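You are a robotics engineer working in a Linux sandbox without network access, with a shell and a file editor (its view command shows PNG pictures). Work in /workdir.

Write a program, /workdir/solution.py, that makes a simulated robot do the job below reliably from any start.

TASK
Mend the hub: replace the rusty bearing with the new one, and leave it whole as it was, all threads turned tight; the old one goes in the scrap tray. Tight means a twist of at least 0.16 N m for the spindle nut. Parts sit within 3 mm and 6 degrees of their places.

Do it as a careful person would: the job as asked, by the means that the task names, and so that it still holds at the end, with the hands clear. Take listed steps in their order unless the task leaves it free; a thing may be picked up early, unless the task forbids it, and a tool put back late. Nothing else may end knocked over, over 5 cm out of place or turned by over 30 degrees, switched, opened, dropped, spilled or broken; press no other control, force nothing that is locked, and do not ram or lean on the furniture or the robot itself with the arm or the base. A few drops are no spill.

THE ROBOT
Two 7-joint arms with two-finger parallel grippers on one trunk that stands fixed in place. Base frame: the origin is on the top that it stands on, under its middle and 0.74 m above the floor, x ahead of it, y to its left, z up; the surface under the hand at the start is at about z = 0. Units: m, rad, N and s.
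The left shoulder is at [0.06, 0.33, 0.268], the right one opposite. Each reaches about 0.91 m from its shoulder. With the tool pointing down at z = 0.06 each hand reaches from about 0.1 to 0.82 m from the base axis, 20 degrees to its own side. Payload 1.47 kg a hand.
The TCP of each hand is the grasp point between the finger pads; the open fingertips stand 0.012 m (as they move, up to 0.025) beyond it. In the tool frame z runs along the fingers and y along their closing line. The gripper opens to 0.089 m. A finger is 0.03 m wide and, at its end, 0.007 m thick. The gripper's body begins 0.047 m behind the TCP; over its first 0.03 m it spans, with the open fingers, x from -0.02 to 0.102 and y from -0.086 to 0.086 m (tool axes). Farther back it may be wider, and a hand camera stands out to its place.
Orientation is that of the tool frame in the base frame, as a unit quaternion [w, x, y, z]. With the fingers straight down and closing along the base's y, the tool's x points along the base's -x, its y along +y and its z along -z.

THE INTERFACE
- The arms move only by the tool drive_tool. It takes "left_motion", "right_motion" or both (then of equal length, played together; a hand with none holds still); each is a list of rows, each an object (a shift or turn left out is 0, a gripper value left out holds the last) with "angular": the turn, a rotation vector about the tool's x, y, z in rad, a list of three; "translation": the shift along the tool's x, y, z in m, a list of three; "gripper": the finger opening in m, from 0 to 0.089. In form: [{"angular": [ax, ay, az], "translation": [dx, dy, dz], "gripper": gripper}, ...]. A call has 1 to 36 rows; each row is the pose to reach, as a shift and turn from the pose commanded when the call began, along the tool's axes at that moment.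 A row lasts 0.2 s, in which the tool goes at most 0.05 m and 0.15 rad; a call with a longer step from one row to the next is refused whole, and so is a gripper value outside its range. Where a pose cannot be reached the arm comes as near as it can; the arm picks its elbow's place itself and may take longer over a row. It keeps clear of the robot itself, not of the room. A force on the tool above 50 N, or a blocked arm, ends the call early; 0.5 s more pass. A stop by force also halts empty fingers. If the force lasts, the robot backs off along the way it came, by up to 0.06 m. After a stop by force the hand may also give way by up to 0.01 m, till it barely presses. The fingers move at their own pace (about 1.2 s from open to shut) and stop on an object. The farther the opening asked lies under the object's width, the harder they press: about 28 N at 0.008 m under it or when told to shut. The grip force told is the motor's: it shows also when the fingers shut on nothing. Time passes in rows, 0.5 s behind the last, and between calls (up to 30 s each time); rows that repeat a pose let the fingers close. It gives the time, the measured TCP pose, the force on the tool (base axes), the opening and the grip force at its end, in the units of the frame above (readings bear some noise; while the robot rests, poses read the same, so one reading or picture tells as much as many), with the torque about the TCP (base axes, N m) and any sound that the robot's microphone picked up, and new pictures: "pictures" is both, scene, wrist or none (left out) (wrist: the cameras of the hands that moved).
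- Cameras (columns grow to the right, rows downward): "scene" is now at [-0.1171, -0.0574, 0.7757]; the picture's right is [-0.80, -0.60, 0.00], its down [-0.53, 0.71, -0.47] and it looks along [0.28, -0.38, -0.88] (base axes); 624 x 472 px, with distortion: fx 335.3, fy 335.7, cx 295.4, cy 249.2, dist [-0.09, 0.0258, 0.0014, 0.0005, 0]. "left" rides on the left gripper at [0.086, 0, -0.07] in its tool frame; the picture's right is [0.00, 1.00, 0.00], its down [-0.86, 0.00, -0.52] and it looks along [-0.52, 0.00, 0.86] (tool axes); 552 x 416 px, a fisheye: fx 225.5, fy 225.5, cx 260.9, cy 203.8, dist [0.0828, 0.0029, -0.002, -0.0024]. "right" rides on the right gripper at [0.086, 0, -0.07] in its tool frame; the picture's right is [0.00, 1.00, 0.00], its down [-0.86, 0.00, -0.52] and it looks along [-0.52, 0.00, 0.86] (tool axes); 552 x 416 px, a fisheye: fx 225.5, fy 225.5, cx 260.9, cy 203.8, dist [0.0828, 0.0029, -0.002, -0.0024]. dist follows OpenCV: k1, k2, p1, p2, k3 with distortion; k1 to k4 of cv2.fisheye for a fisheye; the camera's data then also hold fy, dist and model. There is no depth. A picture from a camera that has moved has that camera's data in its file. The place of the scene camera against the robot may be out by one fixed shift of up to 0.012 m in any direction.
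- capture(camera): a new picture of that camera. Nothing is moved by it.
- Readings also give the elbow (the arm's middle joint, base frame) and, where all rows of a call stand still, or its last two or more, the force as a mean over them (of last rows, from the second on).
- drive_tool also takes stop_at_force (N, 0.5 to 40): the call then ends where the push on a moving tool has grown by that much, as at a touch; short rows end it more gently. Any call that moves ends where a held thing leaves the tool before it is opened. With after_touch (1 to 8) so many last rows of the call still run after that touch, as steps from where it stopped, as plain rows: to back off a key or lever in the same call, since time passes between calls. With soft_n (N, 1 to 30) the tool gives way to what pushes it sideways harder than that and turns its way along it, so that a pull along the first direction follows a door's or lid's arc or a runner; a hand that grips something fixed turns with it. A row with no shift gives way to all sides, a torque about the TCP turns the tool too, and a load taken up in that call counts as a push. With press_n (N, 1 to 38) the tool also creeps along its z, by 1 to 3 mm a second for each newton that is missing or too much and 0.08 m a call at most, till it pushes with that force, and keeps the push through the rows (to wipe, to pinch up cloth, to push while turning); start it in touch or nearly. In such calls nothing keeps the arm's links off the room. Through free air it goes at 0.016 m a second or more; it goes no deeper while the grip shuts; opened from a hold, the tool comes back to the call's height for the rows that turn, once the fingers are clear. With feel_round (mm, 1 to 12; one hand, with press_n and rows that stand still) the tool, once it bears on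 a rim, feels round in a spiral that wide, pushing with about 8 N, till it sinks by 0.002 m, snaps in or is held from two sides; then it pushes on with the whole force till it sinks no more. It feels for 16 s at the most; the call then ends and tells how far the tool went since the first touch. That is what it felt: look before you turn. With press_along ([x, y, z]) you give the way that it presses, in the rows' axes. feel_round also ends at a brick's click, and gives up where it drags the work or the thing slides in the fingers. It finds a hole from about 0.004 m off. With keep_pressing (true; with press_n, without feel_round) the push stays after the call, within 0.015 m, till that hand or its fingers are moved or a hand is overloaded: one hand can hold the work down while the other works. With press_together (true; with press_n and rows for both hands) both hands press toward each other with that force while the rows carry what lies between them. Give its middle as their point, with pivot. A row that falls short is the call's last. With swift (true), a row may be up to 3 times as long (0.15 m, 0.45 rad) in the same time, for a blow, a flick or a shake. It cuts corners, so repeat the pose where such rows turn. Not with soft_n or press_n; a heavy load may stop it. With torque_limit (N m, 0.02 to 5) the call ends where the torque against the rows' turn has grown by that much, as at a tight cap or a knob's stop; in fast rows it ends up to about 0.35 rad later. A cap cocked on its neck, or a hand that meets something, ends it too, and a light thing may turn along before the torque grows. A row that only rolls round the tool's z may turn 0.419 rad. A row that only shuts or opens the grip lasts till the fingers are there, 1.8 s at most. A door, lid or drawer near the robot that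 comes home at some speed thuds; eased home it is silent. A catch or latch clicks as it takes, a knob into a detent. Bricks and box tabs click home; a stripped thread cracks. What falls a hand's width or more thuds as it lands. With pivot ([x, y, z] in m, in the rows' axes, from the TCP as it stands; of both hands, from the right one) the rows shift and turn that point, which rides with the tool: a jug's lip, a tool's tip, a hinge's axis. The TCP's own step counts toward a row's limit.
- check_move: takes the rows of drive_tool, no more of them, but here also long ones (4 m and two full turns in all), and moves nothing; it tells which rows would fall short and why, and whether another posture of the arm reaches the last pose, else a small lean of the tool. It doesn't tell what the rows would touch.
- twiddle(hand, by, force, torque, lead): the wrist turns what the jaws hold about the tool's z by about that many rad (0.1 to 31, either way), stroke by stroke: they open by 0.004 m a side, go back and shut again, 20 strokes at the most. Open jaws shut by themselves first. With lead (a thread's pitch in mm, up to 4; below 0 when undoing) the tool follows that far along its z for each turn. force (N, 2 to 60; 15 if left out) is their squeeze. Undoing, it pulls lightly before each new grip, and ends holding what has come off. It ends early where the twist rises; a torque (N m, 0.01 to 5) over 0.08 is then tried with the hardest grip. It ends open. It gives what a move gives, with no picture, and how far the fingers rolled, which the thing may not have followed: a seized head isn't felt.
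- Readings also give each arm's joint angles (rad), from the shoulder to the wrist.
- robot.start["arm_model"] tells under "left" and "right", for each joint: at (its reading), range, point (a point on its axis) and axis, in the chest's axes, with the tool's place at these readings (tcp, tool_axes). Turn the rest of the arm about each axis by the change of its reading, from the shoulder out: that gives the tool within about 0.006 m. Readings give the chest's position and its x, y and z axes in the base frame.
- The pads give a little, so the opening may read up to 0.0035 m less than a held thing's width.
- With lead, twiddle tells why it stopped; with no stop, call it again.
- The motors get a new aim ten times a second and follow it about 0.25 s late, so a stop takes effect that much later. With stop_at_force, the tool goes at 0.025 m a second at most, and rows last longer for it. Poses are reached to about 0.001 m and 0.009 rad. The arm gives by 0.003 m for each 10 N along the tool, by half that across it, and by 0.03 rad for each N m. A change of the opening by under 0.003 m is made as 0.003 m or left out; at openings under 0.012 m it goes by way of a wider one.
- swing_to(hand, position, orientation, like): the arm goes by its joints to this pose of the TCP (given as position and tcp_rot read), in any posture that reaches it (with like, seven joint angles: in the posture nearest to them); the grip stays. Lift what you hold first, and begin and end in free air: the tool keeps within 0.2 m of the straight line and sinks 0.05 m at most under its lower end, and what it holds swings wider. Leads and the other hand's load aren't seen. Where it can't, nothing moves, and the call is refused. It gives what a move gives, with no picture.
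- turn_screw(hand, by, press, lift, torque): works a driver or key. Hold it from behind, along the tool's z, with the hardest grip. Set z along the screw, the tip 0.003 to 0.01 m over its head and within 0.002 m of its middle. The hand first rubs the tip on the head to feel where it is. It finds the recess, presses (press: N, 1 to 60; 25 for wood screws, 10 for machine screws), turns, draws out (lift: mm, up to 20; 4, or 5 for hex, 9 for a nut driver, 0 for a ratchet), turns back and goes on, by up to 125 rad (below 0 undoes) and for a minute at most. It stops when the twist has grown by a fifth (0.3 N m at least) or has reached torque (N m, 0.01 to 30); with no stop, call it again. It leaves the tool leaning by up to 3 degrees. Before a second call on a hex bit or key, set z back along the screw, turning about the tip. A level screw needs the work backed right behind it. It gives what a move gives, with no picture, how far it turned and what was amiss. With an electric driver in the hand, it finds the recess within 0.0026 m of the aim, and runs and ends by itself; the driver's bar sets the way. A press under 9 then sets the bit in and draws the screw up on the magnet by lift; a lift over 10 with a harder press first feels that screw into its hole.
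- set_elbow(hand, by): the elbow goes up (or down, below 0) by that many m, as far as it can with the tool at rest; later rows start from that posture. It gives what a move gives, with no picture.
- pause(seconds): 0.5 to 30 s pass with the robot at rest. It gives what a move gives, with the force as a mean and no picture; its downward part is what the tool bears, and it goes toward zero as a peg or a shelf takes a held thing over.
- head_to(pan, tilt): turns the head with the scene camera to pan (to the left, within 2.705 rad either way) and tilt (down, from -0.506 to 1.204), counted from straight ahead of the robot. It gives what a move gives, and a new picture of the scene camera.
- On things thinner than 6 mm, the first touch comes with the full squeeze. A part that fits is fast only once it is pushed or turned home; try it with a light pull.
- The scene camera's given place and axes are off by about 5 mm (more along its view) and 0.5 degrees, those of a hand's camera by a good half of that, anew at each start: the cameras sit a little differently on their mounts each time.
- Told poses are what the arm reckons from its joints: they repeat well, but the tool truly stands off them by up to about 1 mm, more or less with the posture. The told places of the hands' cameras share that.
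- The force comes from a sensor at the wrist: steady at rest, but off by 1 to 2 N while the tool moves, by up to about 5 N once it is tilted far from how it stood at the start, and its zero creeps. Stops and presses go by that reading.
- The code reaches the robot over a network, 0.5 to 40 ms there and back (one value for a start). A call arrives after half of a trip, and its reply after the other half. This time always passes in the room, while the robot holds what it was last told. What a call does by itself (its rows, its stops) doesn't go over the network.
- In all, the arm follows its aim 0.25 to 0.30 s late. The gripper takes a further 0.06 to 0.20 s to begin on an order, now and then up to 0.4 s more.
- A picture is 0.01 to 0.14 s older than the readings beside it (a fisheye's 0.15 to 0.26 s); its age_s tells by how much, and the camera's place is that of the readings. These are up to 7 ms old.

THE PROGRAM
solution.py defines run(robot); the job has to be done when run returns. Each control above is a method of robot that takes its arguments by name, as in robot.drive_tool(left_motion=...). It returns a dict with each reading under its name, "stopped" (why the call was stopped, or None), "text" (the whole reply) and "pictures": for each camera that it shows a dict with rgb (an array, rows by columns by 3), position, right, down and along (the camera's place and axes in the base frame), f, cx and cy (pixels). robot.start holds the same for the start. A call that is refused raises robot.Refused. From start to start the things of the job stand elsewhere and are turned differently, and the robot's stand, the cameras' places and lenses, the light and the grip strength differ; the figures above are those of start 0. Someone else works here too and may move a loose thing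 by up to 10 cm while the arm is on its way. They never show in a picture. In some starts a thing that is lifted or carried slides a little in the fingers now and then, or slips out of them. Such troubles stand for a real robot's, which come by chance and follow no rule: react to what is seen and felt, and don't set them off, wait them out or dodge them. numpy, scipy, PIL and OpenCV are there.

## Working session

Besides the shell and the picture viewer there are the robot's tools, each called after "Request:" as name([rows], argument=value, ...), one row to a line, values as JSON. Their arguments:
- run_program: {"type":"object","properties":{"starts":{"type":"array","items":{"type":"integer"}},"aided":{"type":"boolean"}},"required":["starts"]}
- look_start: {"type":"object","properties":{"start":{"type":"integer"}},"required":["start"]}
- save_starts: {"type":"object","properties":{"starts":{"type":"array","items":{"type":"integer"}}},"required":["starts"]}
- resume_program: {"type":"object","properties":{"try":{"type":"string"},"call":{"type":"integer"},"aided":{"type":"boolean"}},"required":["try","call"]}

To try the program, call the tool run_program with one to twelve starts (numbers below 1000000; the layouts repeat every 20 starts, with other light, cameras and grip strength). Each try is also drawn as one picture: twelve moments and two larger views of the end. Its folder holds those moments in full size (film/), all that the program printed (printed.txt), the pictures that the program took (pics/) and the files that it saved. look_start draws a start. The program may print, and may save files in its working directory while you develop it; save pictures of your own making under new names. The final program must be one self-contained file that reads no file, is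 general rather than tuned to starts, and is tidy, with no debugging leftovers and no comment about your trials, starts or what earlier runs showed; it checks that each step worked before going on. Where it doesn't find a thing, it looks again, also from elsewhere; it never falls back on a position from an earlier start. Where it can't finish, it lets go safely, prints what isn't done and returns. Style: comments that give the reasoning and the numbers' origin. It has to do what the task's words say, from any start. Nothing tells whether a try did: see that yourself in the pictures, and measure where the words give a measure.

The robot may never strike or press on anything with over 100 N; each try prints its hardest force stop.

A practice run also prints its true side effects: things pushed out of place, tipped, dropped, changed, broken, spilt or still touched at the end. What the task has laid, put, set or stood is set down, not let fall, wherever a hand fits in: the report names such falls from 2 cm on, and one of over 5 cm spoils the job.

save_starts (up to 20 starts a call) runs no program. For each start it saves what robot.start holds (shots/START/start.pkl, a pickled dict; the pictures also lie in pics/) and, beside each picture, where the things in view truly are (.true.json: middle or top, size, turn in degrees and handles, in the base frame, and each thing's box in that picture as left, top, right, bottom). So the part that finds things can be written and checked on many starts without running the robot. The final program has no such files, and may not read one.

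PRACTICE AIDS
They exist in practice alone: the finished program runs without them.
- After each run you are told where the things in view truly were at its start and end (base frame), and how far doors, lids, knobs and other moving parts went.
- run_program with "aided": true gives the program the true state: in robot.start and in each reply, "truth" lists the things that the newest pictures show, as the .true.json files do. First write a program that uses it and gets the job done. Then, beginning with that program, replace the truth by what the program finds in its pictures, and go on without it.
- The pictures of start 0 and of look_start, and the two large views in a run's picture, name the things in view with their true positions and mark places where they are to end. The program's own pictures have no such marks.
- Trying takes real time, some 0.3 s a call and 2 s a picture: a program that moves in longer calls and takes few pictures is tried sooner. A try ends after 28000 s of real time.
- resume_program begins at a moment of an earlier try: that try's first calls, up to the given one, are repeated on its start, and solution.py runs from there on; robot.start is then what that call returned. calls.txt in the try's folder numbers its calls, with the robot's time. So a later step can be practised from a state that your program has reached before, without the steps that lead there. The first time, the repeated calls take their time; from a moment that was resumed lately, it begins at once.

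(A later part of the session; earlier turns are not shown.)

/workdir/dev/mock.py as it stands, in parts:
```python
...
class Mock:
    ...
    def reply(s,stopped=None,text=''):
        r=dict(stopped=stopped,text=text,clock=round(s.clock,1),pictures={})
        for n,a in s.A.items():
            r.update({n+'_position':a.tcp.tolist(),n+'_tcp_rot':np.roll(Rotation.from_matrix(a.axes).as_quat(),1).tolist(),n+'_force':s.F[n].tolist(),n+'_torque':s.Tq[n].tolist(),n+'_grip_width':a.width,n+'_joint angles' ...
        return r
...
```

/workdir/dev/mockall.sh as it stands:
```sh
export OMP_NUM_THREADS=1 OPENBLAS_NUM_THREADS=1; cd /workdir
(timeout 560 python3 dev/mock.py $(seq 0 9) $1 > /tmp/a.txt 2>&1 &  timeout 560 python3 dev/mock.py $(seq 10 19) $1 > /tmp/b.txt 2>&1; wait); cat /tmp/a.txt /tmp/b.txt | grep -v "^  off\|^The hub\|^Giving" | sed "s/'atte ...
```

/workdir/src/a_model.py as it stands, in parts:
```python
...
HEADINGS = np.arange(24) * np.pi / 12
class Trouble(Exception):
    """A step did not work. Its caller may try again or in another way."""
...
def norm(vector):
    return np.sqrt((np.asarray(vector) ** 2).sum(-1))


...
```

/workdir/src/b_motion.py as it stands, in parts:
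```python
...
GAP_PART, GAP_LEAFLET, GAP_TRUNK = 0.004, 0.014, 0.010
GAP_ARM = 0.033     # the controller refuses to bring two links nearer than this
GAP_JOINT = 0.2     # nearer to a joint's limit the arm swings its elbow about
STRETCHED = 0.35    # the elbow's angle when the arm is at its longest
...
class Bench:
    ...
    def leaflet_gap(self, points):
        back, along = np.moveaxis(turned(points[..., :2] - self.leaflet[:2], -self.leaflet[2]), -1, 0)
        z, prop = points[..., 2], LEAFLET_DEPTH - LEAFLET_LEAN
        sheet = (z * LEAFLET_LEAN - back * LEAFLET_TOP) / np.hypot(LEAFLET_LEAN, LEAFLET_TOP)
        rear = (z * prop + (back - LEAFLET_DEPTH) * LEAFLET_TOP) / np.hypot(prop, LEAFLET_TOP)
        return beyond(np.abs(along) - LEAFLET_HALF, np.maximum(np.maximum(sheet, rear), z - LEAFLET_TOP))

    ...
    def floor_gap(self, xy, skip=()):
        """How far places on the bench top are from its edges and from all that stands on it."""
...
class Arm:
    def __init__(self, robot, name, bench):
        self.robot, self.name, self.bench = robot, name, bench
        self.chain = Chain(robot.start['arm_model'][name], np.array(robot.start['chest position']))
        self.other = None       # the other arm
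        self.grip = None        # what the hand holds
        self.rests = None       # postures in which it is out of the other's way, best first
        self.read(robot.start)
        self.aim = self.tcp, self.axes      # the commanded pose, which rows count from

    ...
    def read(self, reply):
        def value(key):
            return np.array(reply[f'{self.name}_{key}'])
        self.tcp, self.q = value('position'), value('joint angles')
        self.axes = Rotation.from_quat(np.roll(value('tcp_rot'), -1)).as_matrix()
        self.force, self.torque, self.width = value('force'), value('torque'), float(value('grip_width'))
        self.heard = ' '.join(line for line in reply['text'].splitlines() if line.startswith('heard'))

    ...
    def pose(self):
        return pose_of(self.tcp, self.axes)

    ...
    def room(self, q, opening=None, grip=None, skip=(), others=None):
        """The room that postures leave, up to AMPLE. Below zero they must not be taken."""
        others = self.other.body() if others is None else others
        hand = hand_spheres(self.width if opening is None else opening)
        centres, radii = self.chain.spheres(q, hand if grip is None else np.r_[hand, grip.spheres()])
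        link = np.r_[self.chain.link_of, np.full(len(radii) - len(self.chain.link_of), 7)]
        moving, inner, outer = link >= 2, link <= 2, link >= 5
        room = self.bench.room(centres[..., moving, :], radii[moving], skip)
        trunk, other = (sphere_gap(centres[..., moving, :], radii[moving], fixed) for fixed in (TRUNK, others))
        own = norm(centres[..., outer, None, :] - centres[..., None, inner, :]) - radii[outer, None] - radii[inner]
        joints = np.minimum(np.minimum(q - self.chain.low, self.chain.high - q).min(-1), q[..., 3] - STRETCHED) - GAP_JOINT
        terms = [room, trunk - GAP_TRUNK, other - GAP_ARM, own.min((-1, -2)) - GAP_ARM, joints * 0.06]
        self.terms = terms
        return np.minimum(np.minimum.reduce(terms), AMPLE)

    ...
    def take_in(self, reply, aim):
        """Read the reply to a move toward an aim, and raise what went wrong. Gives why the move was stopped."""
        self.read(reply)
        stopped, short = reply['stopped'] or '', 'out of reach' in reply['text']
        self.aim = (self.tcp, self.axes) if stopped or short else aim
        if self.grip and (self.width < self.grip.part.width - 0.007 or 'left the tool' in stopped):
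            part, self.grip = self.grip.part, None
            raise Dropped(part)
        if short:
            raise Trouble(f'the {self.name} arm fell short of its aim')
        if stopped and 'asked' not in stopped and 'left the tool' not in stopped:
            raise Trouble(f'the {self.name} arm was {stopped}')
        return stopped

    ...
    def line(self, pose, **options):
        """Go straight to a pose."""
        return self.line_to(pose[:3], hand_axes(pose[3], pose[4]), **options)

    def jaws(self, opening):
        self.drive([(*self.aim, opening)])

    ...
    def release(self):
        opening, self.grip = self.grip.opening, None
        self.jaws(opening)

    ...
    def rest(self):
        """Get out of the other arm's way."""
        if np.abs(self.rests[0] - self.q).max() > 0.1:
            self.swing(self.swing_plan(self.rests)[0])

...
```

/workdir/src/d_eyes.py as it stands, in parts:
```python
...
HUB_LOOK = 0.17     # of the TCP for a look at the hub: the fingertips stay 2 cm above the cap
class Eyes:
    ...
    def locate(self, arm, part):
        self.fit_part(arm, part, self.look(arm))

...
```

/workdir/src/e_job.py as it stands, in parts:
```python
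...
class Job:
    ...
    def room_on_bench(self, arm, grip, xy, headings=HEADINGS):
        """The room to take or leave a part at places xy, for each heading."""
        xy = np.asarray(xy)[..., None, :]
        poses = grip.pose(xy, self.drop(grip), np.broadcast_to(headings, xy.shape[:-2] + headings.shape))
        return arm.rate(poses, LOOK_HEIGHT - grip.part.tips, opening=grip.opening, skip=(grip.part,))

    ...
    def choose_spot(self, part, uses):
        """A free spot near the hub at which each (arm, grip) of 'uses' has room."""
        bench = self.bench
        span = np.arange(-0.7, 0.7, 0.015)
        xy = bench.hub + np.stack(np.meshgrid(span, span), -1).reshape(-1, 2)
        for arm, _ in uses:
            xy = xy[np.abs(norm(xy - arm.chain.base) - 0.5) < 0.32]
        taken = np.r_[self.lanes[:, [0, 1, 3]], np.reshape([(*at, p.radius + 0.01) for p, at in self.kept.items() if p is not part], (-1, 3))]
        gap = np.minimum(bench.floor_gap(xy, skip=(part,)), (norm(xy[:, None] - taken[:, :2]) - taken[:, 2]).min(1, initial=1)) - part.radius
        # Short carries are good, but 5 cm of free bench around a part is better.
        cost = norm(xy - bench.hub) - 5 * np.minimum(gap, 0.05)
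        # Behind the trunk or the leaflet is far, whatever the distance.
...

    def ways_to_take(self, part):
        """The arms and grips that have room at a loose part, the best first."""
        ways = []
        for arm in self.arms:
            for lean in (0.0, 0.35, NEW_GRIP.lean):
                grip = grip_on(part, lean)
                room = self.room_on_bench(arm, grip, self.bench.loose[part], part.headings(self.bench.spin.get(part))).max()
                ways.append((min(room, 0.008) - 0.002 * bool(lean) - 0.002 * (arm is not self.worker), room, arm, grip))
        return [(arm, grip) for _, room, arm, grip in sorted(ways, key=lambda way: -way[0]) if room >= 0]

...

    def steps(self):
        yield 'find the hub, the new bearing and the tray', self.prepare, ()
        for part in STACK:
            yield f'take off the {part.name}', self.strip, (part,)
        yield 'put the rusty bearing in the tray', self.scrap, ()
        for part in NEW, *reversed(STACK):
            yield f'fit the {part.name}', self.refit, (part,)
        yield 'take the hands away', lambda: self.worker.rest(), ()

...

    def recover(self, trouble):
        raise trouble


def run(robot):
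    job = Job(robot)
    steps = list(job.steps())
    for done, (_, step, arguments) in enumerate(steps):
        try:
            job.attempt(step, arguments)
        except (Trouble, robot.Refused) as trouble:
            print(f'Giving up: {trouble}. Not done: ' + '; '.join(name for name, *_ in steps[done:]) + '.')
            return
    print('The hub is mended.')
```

View /workdir/pics/m1.png

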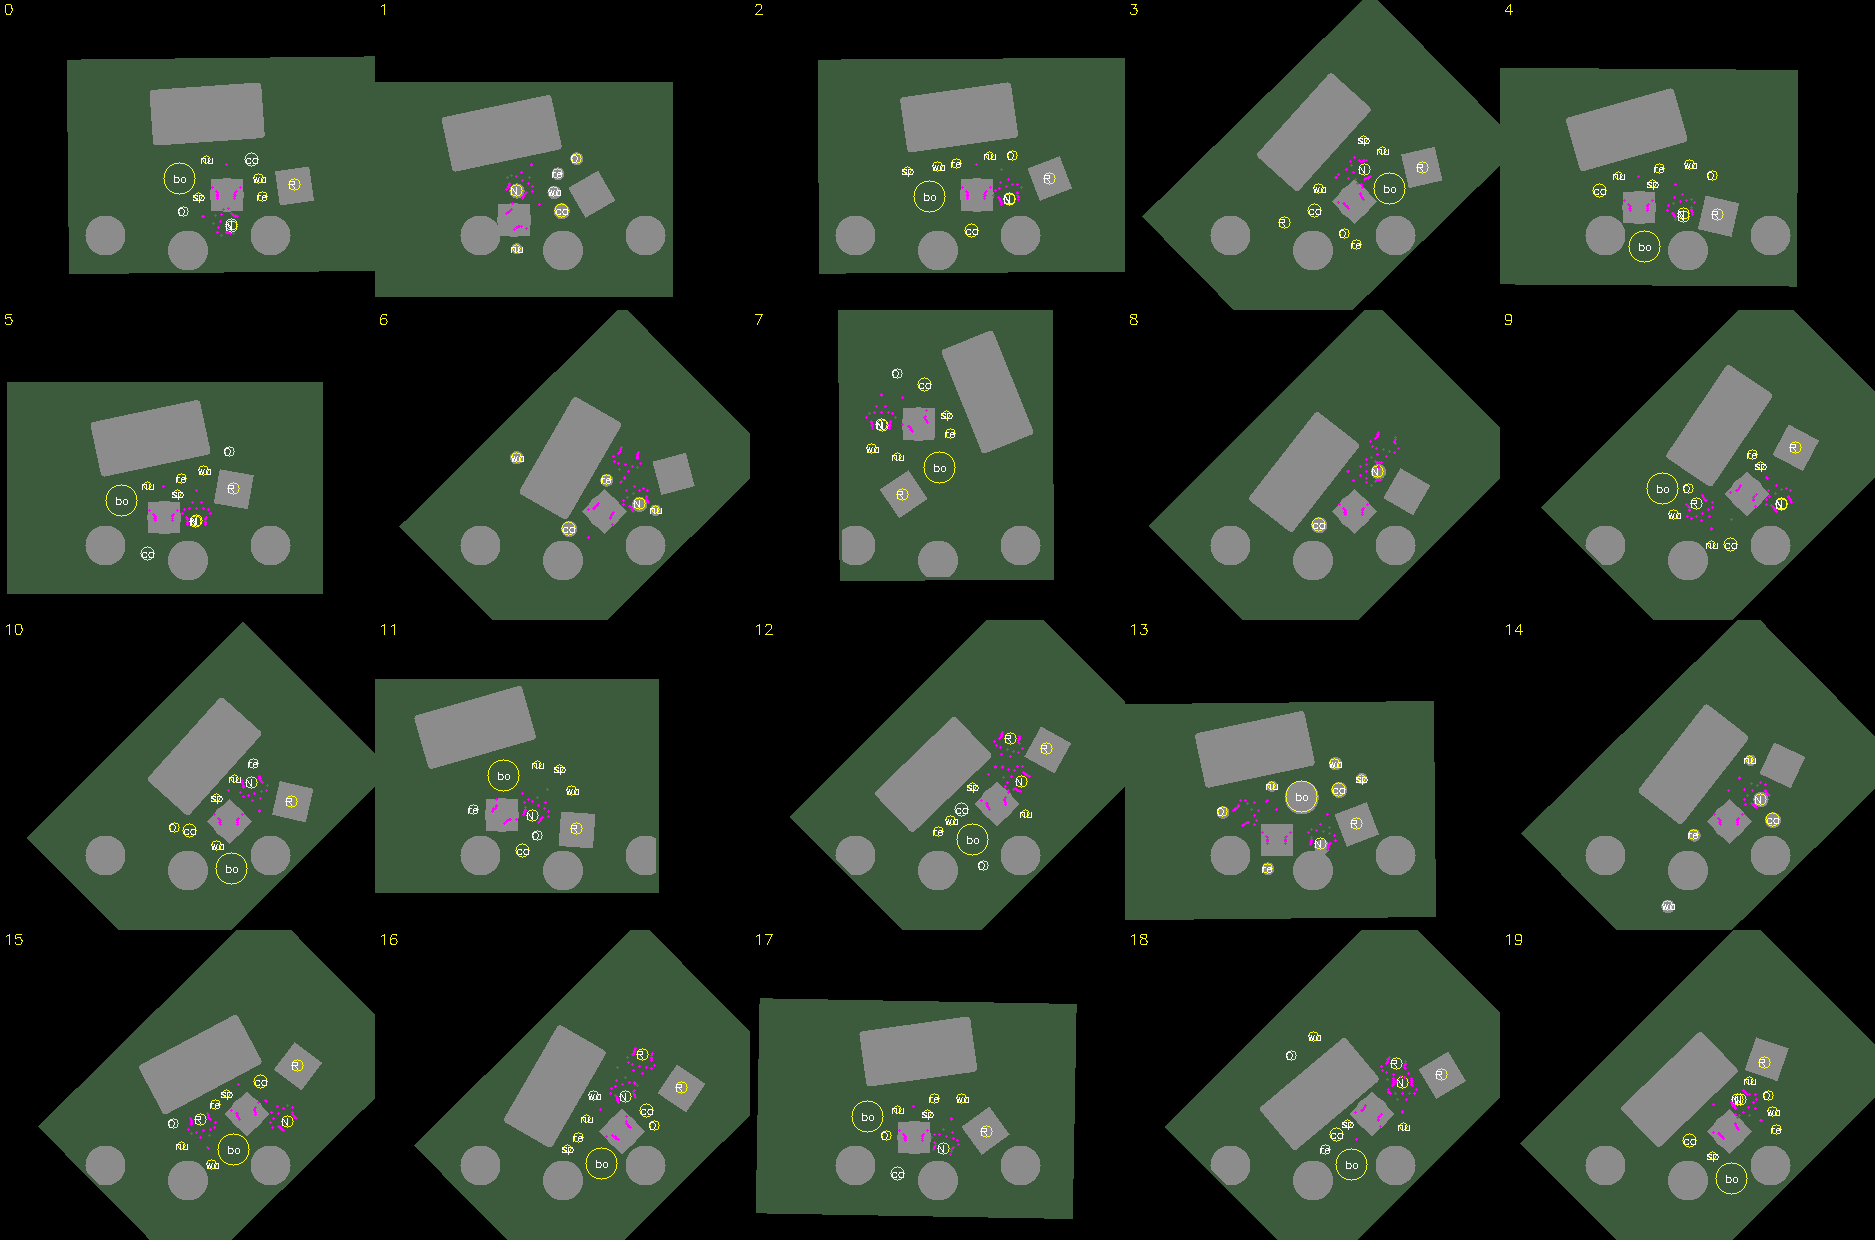

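```bash
cd /workdir; python3 - <<'EOF'
s=open('src/b_motion.py').read()
s=s.replace('''GAP_ARM = 0.033     # the controller refuses to bring two links nearer than this
''','''GAP_ARM = 0.024     # the controller keeps two links 0.024 to 0.033 m apart, as these spheres measure it
''')
s=s.replace("other - GAP_ARM, own.min((-1, -2)) - GAP_ARM, joints * 0.06]","(np.minimum(other, own.min((-1, -2))) - self.shyness) * 0.6, joints * 0.06]")
s=s.replace("        self.read(robot.start)\n","        self.shyness = GAP_ARM  # grows when the controller turns out to want more\n        self.read(robot.start)\n")
s=s.replace("        if short:\n","        if short:\n            self.shyness += 0.003 * ('would meet' in reply['text'])\n")
open('src/b_motion.py','w').write(s)
s=open('src/e_job.py').read()
a=s.index("        span = np.arange(-0.7"); b=s.index("    def ways_to_take")
s=s[:a]+'''        span = np.arange(-0.7, 0.7, 0.016)
        xy = bench.hub + np.stack(np.meshgrid(span, span), -1).reshape(-1, 2)
        for arm, _ in uses:
            xy = xy[np.abs(norm(xy - arm.chain.base) - 0.48) < 0.3]
        taken = np.r_[self.lanes[:, [0, 1, 3]], np.reshape([(*at, p.radius + 0.01) for p, at in self.kept.items() if p is not part], (-1, 3))]
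        gap = np.minimum(bench.floor_gap(xy, skip=(part,)), (norm(xy[:, None] - taken[:, :2]) - taken[:, 2]).min(1, initial=1)) - part.radius
        xy, gap = xy[gap > 0.008], gap[gap > 0.008]
        # Costs are in metres of carrying. Free bench around a part is worth a longer way, and so is room
        # for the arm. Behind the trunk or the leaflet is far, whatever the distance.
        way = np.dstack([np.linspace(bench.hub, xy, 12, axis=1), np.full((len(xy), 12), 0.05)])
        behind = np.minimum(bench.leaflet_gap(way), norm(way[..., :2]) - 0.06).min(1) < 0.02
        cost = norm(xy - bench.hub) + 4 * np.maximum(0.04 - gap, 0) + 0.6 * behind
        best, best_cost = None, np.inf
        for batch in np.array_split(np.argsort(cost), 1 + len(xy) // 24):
            if not len(batch) or cost[batch[0]] > best_cost - 0.02:
                break
            room = np.full(len(batch), 0.012)
            for arm, grip in uses:
                if (room > 0).any():
                    # The second best heading counts, so that the part may end a little off the spot.
                    rooms = self.room_on_bench(arm, grip, xy[batch[room > 0]], HEADINGS[::2])
                    room[room > 0] = np.minimum(room[room > 0], np.sort(rooms, -1)[:, -2])
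            total = np.where(room > 0.001, cost[batch] + 20 * (0.012 - room), np.inf)
            if total.min() < best_cost:
                best, best_cost = xy[batch[total.argmin()]], total.min()
        if best is None:
            raise Trouble(f'there is no free spot for the {part.name}')
        return best

'''+s[b:]
a=s.index("    def recover("); b=s.index("def run(robot)")
s=s[:a]+'''    def recover(self, trouble):
        """Get the hand out of wherever a step went wrong, and find what it lost."""
        arm, bench = self.active, self.bench
        if arm is None:
            return
        if arm.grip and arm.grip.part in bench.fitted:
            arm.release()
        if isinstance(trouble, Dropped):
            arm.jaws(trouble.part.width + 0.012)
        at_hub = norm(arm.tcp[:2] - bench.hub) < 0.04
        arm.line(np.r_[arm.tcp[:2], max(arm.tcp[2], HUB_LOOK if at_hub else 0.11), arm.pose[3:]], step=0.01)
        if isinstance(trouble, Dropped) and trouble.part not in bench.fitted:
            self.eyes.locate(arm, trouble.part)


'''+s[b:]
s=s.replace("        yield 'take the hands away', lambda: self.worker.rest(), ()","        yield 'take the hands away', self.finish, ()")
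s=s.replace("    def steps(self):","    def finish(self):\n        self.worker.rest()\n\n    def steps(self):")
open('src/e_job.py','w').write(s)
EOF
sed -i 's/step <lambda>/step finish/' dev/mockall.sh; bash dev/mockall.sh map; python3 -c "
import cv2,numpy as np
cv2.imwrite('/workdir/pics/m1.png',cv2.resize(np.vstack([cv2.imread(f'/workdir/pics/map{i}.png') for i in (9,19)]),None,fx=0.8,fy=0.8,interpolation=cv2.INTER_AREA))"
```

```text
0 calls 350 clock 698.5 cpu 17    worker left worst -0.0048 refit new bearing [refit, fetch, pick, line, line_to, drive] drive swings 5 picks 8 17s 
1 calls 432 clock 808.2 cpu 37    worker right worst -0.0023 scrap [scrap, set_down, release, jaws, drive] drive swings 7 picks 8 21s 
2 calls 349 clock 687.6 cpu 53    worker left worst 0.0003 scrap [scrap, set_down, release, jaws, drive] drive swings 6 picks 8 16s 
3 calls 368 clock 736.2 cpu 74    worker left worst 0.0038 refit outer bearing [refit, put_on, over_spindle, travel, drive] drive swings 12 picks 9 21s 
4 calls 433 clock 789.4 cpu 90    worker right worst -0.0033 scrap [scrap, set_down, release, jaws, drive] drive swings 5 picks 8 16s 
5 calls 352 clock 708.2 cpu 107    worker right worst 0.0003 scrap [scrap, set_down, release, jaws, drive] drive swings 9 picks 8 17s 
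6 Trying again: the left arm finds no clear way. Trying again: the left arm finds no clear way. Trying again: the left arm finds no clear way. calls 101 clock 201.8 cpu 131 step strip washer   worker left worst 0.0017 strip grease cap [strip, park, travel, dri
7 calls 350 clock 694.6 cpu 147    worker left worst 0.0023 scrap [scrap, set_down, release, jaws, drive] drive swings 6 picks 8 16s 
8 Trying again: the left arm finds no clear way. Trying again: the left arm finds no clear way. Trying again: the left arm finds no clear way. calls 98 clock 197.9 cpu 172 step strip washer   worker left worst 0.0050 strip nut retainer [strip, park, set_down, 
9 calls 372 clock 768.6 cpu 197    worker left worst 0.0062 refit new bearing [refit, fetch, pick, travel, drive] drive swings 18 picks 9 25s 
10 calls 350 clock 703.5 cpu 21    worker left worst -0.0025 scrap [scrap, set_down, release, jaws, drive] drive swings 7 picks 8 21s 
11 calls 442 clock 797.3 cpu 38    worker right worst -0.0020 scrap [scrap, set_down, release, jaws, drive] drive swings 16 picks 8 17s 
12 calls 377 clock 759.4 cpu 63    worker left worst -0.0047 scrap [scrap, travel, swing] swing swings 23 picks 9 25s 
13 Trying again: the right hand has no room at [ 0.097 -0.036]. Trying again: the right arm finds no clear way. Trying again: the right arm finds no clear way. calls 198 clock 377.1 cpu 85 step refit new bearing   worker right worst 0.0006 scrap [scrap, set_do
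14 calls 354 clock 718.7 cpu 107    worker left worst -0.0043 scrap [scrap, set_down, touch, line, line_to, drive] drive swings 10 picks 8 21s 
15 calls 376 clock 785.1 cpu 132    worker left worst -0.0055 strip spindle nut [strip, park, set_down, release, jaws, drive] drive swings 18 picks 9 25s 
16 Trying again: the left arm finds no clear way. Trying again: the left arm finds no clear way. Trying again: the left arm finds no clear way. calls 110 clock 214.3 cpu 164 step strip outer bearing   worker left worst 0.0038 prepare [prepare, locate_hub, trav
17 calls 350 clock 692.2 cpu 180    worker right worst -0.0022 scrap [scrap, set_down, release, jaws, drive] drive swings 7 picks 8 17s 
18 Trying again: the left arm finds no clear way. Trying again: the left arm finds no clear way. Trying again: the left arm finds no clear way. calls 99 clock 186.6 cpu 207 step strip washer   worker left worst 0.0054 strip spindle nut [strip, take_off, over_s
19 calls 350 clock 695.3 cpu 228    worker left worst -0.0014 scrap [scrap, set_down, release, jaws, drive] drive swings 7 picks 8 20s 
```

```bash
cd /workdir; wc -l src/*.py dev/*.py; cat src/a_model.py
```

```text
   281 src/a_model.py
   383 src/b_motion.py
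   160 src/c_vision.py
    66 src/d_eyes.py
   499 src/e_job.py
   177 src/z_dev.py
    56 dev/base.py
    27 dev/cam.py
    19 dev/e1.py
    26 dev/e10.py
    22 dev/e11.py
    13 dev/e12.py
    35 dev/e13.py
    32 dev/e14.py
    22 dev/e15.py
    34 dev/e16.py
    19 dev/e2.py
    28 dev/e3.py
    25 dev/e4.py
    26 dev/e5.py
    30 dev/e6.py
    19 dev/e7.py
    23 dev/e8.py
    28 dev/e9.py
    10 dev/fitik.py
     9 dev/geo1.py
    15 dev/geo2.py
    27 dev/geo3.py
    20 dev/geo4.py
    12 dev/geo5.py
    23 dev/kin.py
    32 dev/lib.py
     8 dev/links.py
    24 dev/log.py
   102 dev/mock.py
    16 dev/mont.py
    21 dev/p1.py
    13 dev/p2.py
     7 dev/p3.py
    36 dev/p4.py
    18 dev/resume.py
    19 dev/t1.py
     7 dev/truthworld.py
    15 dev/v1.py
    16 dev/v2.py
    17 dev/v3.py
    26 dev/v4.py
    17 dev/v5.py
    19 dev/v6.py
    27 dev/x1.py
    18 dev/x2.py
     9 dev/xlib.py
  2633 total
"""Mend the trailer hub.

The hub is stripped from the top (cap, retainer, nut, washer, outer bearing, hub body, spacer),
each part is set down on a free piece of the bench, the rusty bearing goes into the scrap tray,
the new one onto the spindle, and all parts go back in the leaflet's order.

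Units are m, rad and N. A hand pose is [x, y, z, heading, lean]: the place of the TCP, the
direction of the hand's camera side, and how far the hand leans from upright toward that side.
"""
from dataclasses import dataclass, replace

import cv2
import numpy as np
from scipy.sparse.csgraph import dijkstra
from scipy.spatial.transform import Rotation

UP = np.array([0.0, 0.0, 1.0])
HEADINGS = np.arange(24) * np.pi / 12


class Trouble(Exception):
    """A step did not work. Its caller may try again or in another way."""


# ---------------------------------------------------------------------------------------------
# The things of the job. Sizes are measured on the parts; all heights are above a part's foot.
# ---------------------------------------------------------------------------------------------

@dataclass(frozen=True)
class Part:
    name: str
    radius: float   # at its widest
    height: float
    width: float    # what the jaws close on
    tips: float     # height of the fingertips in a grip
    seat: float     # height of its foot above the bench when it is fitted
    fold: int = 0   # how many headings suit the jaws: on the nut's flats, between the studs; 0 for any

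    def headings(self, spin):
        """The headings to grip it with, given one that suits."""
        return spin + np.arange(self.fold) * 2 * np.pi / self.fold if self.fold else HEADINGS


CAP = Part('grease cap', 0.028, 0.056, 0.056, 0.008, 0.074)
RETAINER = Part('nut retainer', 0.0215, 0.013, 0.043, 0.001, 0.104)
NUT = Part('spindle nut', 0.0185, 0.014, 0.032, 0.003, 0.101, fold=6)
WASHER = Part('washer', 0.023, 0.005, 0.046, 0.0008, 0.096)
OUTER = Part('outer bearing', 0.0215, 0.022, 0.043, 0.0135, 0.074)
BODY = Part('hub body', 0.064, 0.066, 0.056, 0.040, 0.020, fold=4)
SPACER = Part('spacer', 0.019, 0.029, 0.038, 0.012, 0.044)
# An inner bearing is a cone that can be held only by the 3.5 mm rib at its foot.
RUSTY = Part('rusty bearing', 0.0265, 0.020, 0.053, 0.0008, 0.024)
NEW = Part('new bearing', 0.0265, 0.020, 0.053, 0.0008, 0.024)
STACK = (CAP, RETAINER, NUT, WASHER, OUTER, BODY, SPACER)   # from the top down

SPINDLE_TOP = 0.1125
PITCH = 0.00175
PLATE_HALF, PLATE_TOP = 0.060, 0.016            # the red plate, with its bolt heads
TRAY_HALF, TRAY_TOP, TRAY_FLOOR = 0.065, 0.030, 0.004
# The leaflet is an A3 sheet that leans back on a prop.
LEAFLET_HALF, LEAFLET_DEPTH, LEAFLET_LEAN, LEAFLET_TOP = 0.21, 0.193, 0.134, 0.265


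# ---------------------------------------------------------------------------------------------
# Geometry
# ---------------------------------------------------------------------------------------------

def wrap(angle, period=2 * np.pi):
    return (angle + period / 2) % period - period / 2


def unit(angle):
    return np.stack([np.cos(angle), np.sin(angle)], -1)


def bearing_of(vector):
    return np.arctan2(vector[..., 1], vector[..., 0])


def norm(vector):
    return np.sqrt((np.asarray(vector) ** 2).sum(-1))


def turned(xy, angle):
    c, s = np.cos(angle), np.sin(angle)
    return np.stack([c * xy[..., 0] - s * xy[..., 1], s * xy[..., 0] + c * xy[..., 1]], -1)


def ring(radius, z, count):
    xy = radius * unit(np.arange(count) * 2 * np.pi / count)
    return np.c_[xy, np.full(count, z)]


def hand_axes(heading, lean=0.0):
    """The tool's axes (as columns) for a heading and a lean; takes arrays too."""
    heading, lean = np.broadcast_arrays(heading, lean)
    c, s, cl, sl = np.cos(heading), np.sin(heading), np.cos(lean), np.sin(lean)
    return np.stack([np.stack([c * cl, s, -c * sl], -1), np.stack([s * cl, -c, -s * sl], -1),
                     np.stack([-sl, 0 * sl, -cl], -1)], -2)


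def pose_of(tcp, axes):
    return np.array([*tcp, bearing_of(axes[:, 1]) + np.pi / 2, np.arcsin(-axes[2, 0])])


def rotvec(matrix):
    return Rotation.from_matrix(matrix).as_rotvec()


def rotation(vector):
    return Rotation.from_rotvec(vector).as_matrix()


def tip_reach(opening):
    """How far the fingertips stand beyond the TCP: they swing on a 55 mm parallel linkage."""
    return 0.0124 + np.sqrt(0.055 ** 2 - (0.0355 - (0.089 - opening) / 2) ** 2) - 0.042


@dataclass(frozen=True)
class Grip:
    """How a part sits in the hand."""
    part: Part
    lean: float
    foot: tuple     # the middle of its foot, in tool axes
    opening: float  # of the jaws on the way in and out

    def pose(self, xy, foot_z, heading):
        """The hand pose(s) that put the part's foot at xy and foot_z."""
        heading = np.asarray(heading, float)
        xy = np.broadcast_to(xy, heading.shape + (2,))
        foot = np.concatenate([xy, np.full(heading.shape + (1,), foot_z)], -1)
        tcp = foot - hand_axes(heading, self.lean) @ self.foot
        return np.concatenate([tcp, heading[..., None], np.full_like(heading, self.lean)[..., None]], -1)

    def spheres(self):
        """The held part as [x, y, z, radius] spheres in tool axes: its lower rim."""
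        size = 0.012 if self.part is BODY else 0.006
        rim = ring(self.part.radius - size / 2, size, 12 if self.part is BODY else 8)
        return np.c_[rim @ hand_axes(0.0, self.lean) + self.foot, np.full(len(rim), size)]


def grip_on(part, lean=0.0):
    """The grip on a part that stands on something flat. Leaning fingers reach lowest with one corner,
    15 mm from their middle; the part is set where the 3 mm of pad above that corner are widest."""
    opening = 2 * NUT.radius + 0.012 if part is NUT else part.width + (0.010 if lean else 0.014)
    if not lean:
        return Grip(part, 0.0, (0.0, 0.0, tip_reach(part.width) + part.tips), opening)
    from_corner = [0.0014 * (np.tan(lean) - 1 / np.tan(lean)), 0, -part.tips] @ hand_axes(0.0, lean)
    return Grip(part, lean, tuple(from_corner + [0.015, 0, tip_reach(part.width)]), opening)


# The inner bearing sits 9 cm under the spindle's end, deeper than the palm (7 cm) lets an upright
# hand go. Leaning toward the camera side lets the spindle pass the palm's thin side.
RUSTY_GRIP = Grip(RUSTY, 0.62, (0.006, 0.0, 0.0205), 0.068)
NEW_GRIP = grip_on(NEW, 0.68)


def lifted(pose, rise):
    return pose + np.multiply.outer(rise, [0, 0, 1, 0, 0])


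# ---------------------------------------------------------------------------------------------
# The robot's shape and kinematics
# ---------------------------------------------------------------------------------------------

# Each link as (joints before it, radius, centre line), for the right arm standing straight up.
LINKS = (
    (0, 0.048, [(0, 0, 0.03), (0, 0, 0.155)]),
    (1, 0.048, [(0, 0, 0.19), (0, 0, 0.268), (0, 0.05, 0.268)]),
    (2, 0.050, [(0, 0.08, 0.268), (0, 0.08, 0.35), (0, 0, 0.39), (0, 0, 0.48)]),
    (3, 0.048, [(0.01, 0.01, 0.52), (0.0525, 0.025, 0.561), (0.0525, -0.04, 0.561)]),
    (4, 0.046, [(0.0525, -0.07, 0.561), (-0.025, -0.06, 0.65), (-0.025, 0.005, 0.66), (-0.025, 0, 0.74)]),
    (5, 0.043, [(-0.025, 0, 0.79), (-0.025, -0.06, 0.83), (-0.025, -0.06, 0.9035)]),
    (6, 0.042, [(-0.025, -0.03, 0.9035), (-0.025, 0, 0.9035), (-0.101, 0, 0.9035), (-0.101, 0, 0.98)]),
)
# The trunk: a drum, the plate on it, and the pole that slants back to the head.
TRUNK = np.array([(0, 0, 0.02, 0.055), (-0.14, 0, 0.78, 0.09)]
                 + [(x, 0, 0.082, 0.032) for x in np.linspace(-0.08, 0.055, 6)]
                 + [(-0.16 * t, 0, 0.09 + 0.63 * t, 0.036) for t in np.linspace(0.05, 1, 16)])
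FEET, FOOT_RADIUS = np.array([(0.06, 0.33), (0.06, -0.33), (0.0, 0.0)]), 0.08  # where the robot stands
# The joint servos' stiffness (N m / rad) and the hand's own give along the tool (m / N),
# fitted to how the TCP sags under a known push.
SERVO_STIFFNESS = np.array([1500.0, 1500, 1000, 1000, 1000, 800, 800])
HAND_GIVE = 0.0003


def hand_spheres(opening):
    """The gripper and its camera as [x, y, z, radius] spheres in tool axes."""
    half, tip = opening / 2, tip_reach(opening)
    finger = [(x, half + 0.0035, tip - 0.0045, 0.0045) for x in (-0.011, 0, 0.011)]
    finger += [(x, half + 0.005, tip - 0.018, 0.008) for x in (-0.008, 0.008)]
    finger += [(0, half + 0.008, tip - 0.034, 0.015), (0, half + 0.025, tip - 0.060, 0.018),
               (0, half / 2 + 0.031, tip / 2 - 0.076, 0.018), (0, 0.028, -0.070, 0.023), (0, 0.018, -0.108, 0.036)]
    middle = [(0, 0, -0.070, 0.023), (0, 0, -0.150, 0.044), (0.088, 0, -0.078, 0.020), (0.060, 0, -0.108, 0.016)]
    return np.array(finger + [(x, -y, z, r) for x, y, z, r in finger] + middle)


class Chain:
    """One arm's kinematics. All methods take any number of postures at once."""

    def __init__(self, model, chest):
        self.low, self.high = np.array(model['range']).T
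        self.axis = np.array(model['axis'])
        self.axis /= norm(self.axis)[:, None]
        self.point = np.array(model['point']) + chest
        self.tcp = np.array(model['tcp']) + chest
        self.tool = Rotation.from_matrix(np.array(model['tool_axes']).T).as_matrix()
        # Restate the model for all joints at zero, where LINKS is measured.
        R, t = self.frames(-np.array(model['at']))
        self.axis = np.einsum('iab,ib->ia', R[:7], self.axis)
        self.point = np.einsum('iab,ib->ia', R[:7], self.point) + t[:7]
        self.tcp, self.tool = R[7] @ self.tcp + t[7], R[7] @ self.tool
        self.base = self.point[0, :2]
        self.side = np.sign(self.axis[0, 2])    # -1 for the left arm, the right one's mirror image
        spheres = []
        for link, radius, line in LINKS:
            line = np.array(line) * [1, self.side, 1]
            points = [line[0]] + [p for a, b in zip(line, line[1:])
                                  for p in np.linspace(a, b, 1 + int(np.ceil(norm(b - a) / 0.045)))[1:]]
            spheres += [(link, *(p + [*self.base, 0]), radius) for p in points]
        spheres = np.array(spheres)
        self.link_of, self.link_spheres = spheres[:, 0].astype(int), spheres[:, 1:]

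    def frames(self, q):
        """The rotation and shift of links 0 to 7."""
        cross = np.cross(np.eye(3), self.axis[:, None])
        angle = q[..., None, None]
        turn = np.eye(3) + np.sin(angle) * cross + (1 - np.cos(angle)) * (cross @ cross)
        shift = self.point - (turn @ self.point[..., None])[..., 0]
        R, t = [np.broadcast_to(np.eye(3), q.shape[:-1] + (3, 3))], [np.zeros(q.shape[:-1] + (3,))]
        for i in range(7):
            t.append(t[-1] + (R[-1] @ shift[..., i, :, None])[..., 0])
            R.append(R[-1] @ turn[..., i, :, :])
        return np.stack(R, -3), np.stack(t, -2)

    def tool_at(self, q):
        """The TCP, the tool's axes and the Jacobian."""
        R, t = self.frames(q)
        tcp = R[..., 7, :, :] @ self.tcp + t[..., 7, :]
        axis = (R[..., :7, :, :] @ self.axis[..., None])[..., 0]
        point = (R[..., :7, :, :] @ self.point[..., None])[..., 0] + t[..., :7, :]
        jacobian = np.concatenate([np.cross(axis, tcp[..., None, :] - point), axis], -1).swapaxes(-1, -2)
        return tcp, R[..., 7, :, :] @ self.tool, jacobian

    def solve(self, q, pose, steps):
        """Go from q to the pose by least joint motion, as drive_tool does. Gives the posture and the miss."""
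        axes = hand_axes(pose[..., 3], pose[..., 4])
        for step in range(steps + 1):
            tcp, now, jacobian = self.tool_at(q)
            turn = 0.5 * np.cross(now.swapaxes(-1, -2), axes.swapaxes(-1, -2)).sum(-2)
            error = np.concatenate([pose[..., :3] - tcp, turn], -1)
            if step == steps:
                return q, norm(error[..., :3]) + 0.1 * norm((now - axes).reshape(*q.shape[:-1], 9))
            across = jacobian.swapaxes(-1, -2)
            change = (across @ np.linalg.solve(jacobian @ across + 1e-4 * np.eye(6), error[..., None]))[..., 0]
            change *= np.minimum(1, 0.5 / (np.abs(change).max(-1, keepdims=True) + 1e-9))
            q = np.clip(q + change, self.low, self.high)

    def posture(self, pose):
        """The plain elbow-up posture for a pose, and the miss. The last joint is at zero when
        the camera faces away from the arm's base."""
        wrist = pose[..., :2] + 0.25 * np.sin(pose[..., 4:]) * unit(pose[..., 3]) - self.base
        seed = np.broadcast_to([0.0, 0.3, 0, 2.0, 0, 0.85, 0], pose.shape[:-1] + (7,)).copy()
        seed[..., 0] = self.side * bearing_of(wrist)
        seed[..., 6] = self.side * wrap(bearing_of(wrist) - pose[..., 3])
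        return self.solve(seed, pose, 9)

    def spheres(self, q, hand):
        """The links' spheres and then the hand's, placed for q: centres and radii."""
        R, t = self.frames(q)
        local = np.r_[self.link_spheres[:, :3], hand[:, :3] @ self.tool.T + self.tcp]
        link = np.r_[self.link_of, np.full(len(hand), 7)]
        centres = [(R[..., i, :, :] @ local[link == i].T).swapaxes(-1, -2) + t[..., i, None, :] for i in range(8)]
        return np.concatenate(centres, -2), np.r_[self.link_spheres[:, 3], hand[:, 3]]

    def give(self, q):
        """How the tool shifts and turns for each newton that pushes it up."""
        _, axes, jacobian = self.tool_at(q)
        give = (jacobian / SERVO_STIFFNESS) @ jacobian[2]
        give[:3] += HAND_GIVE * (UP + axes[:, 2] * axes[2, 2]) / 2     # half as much across the tool
        return give
```

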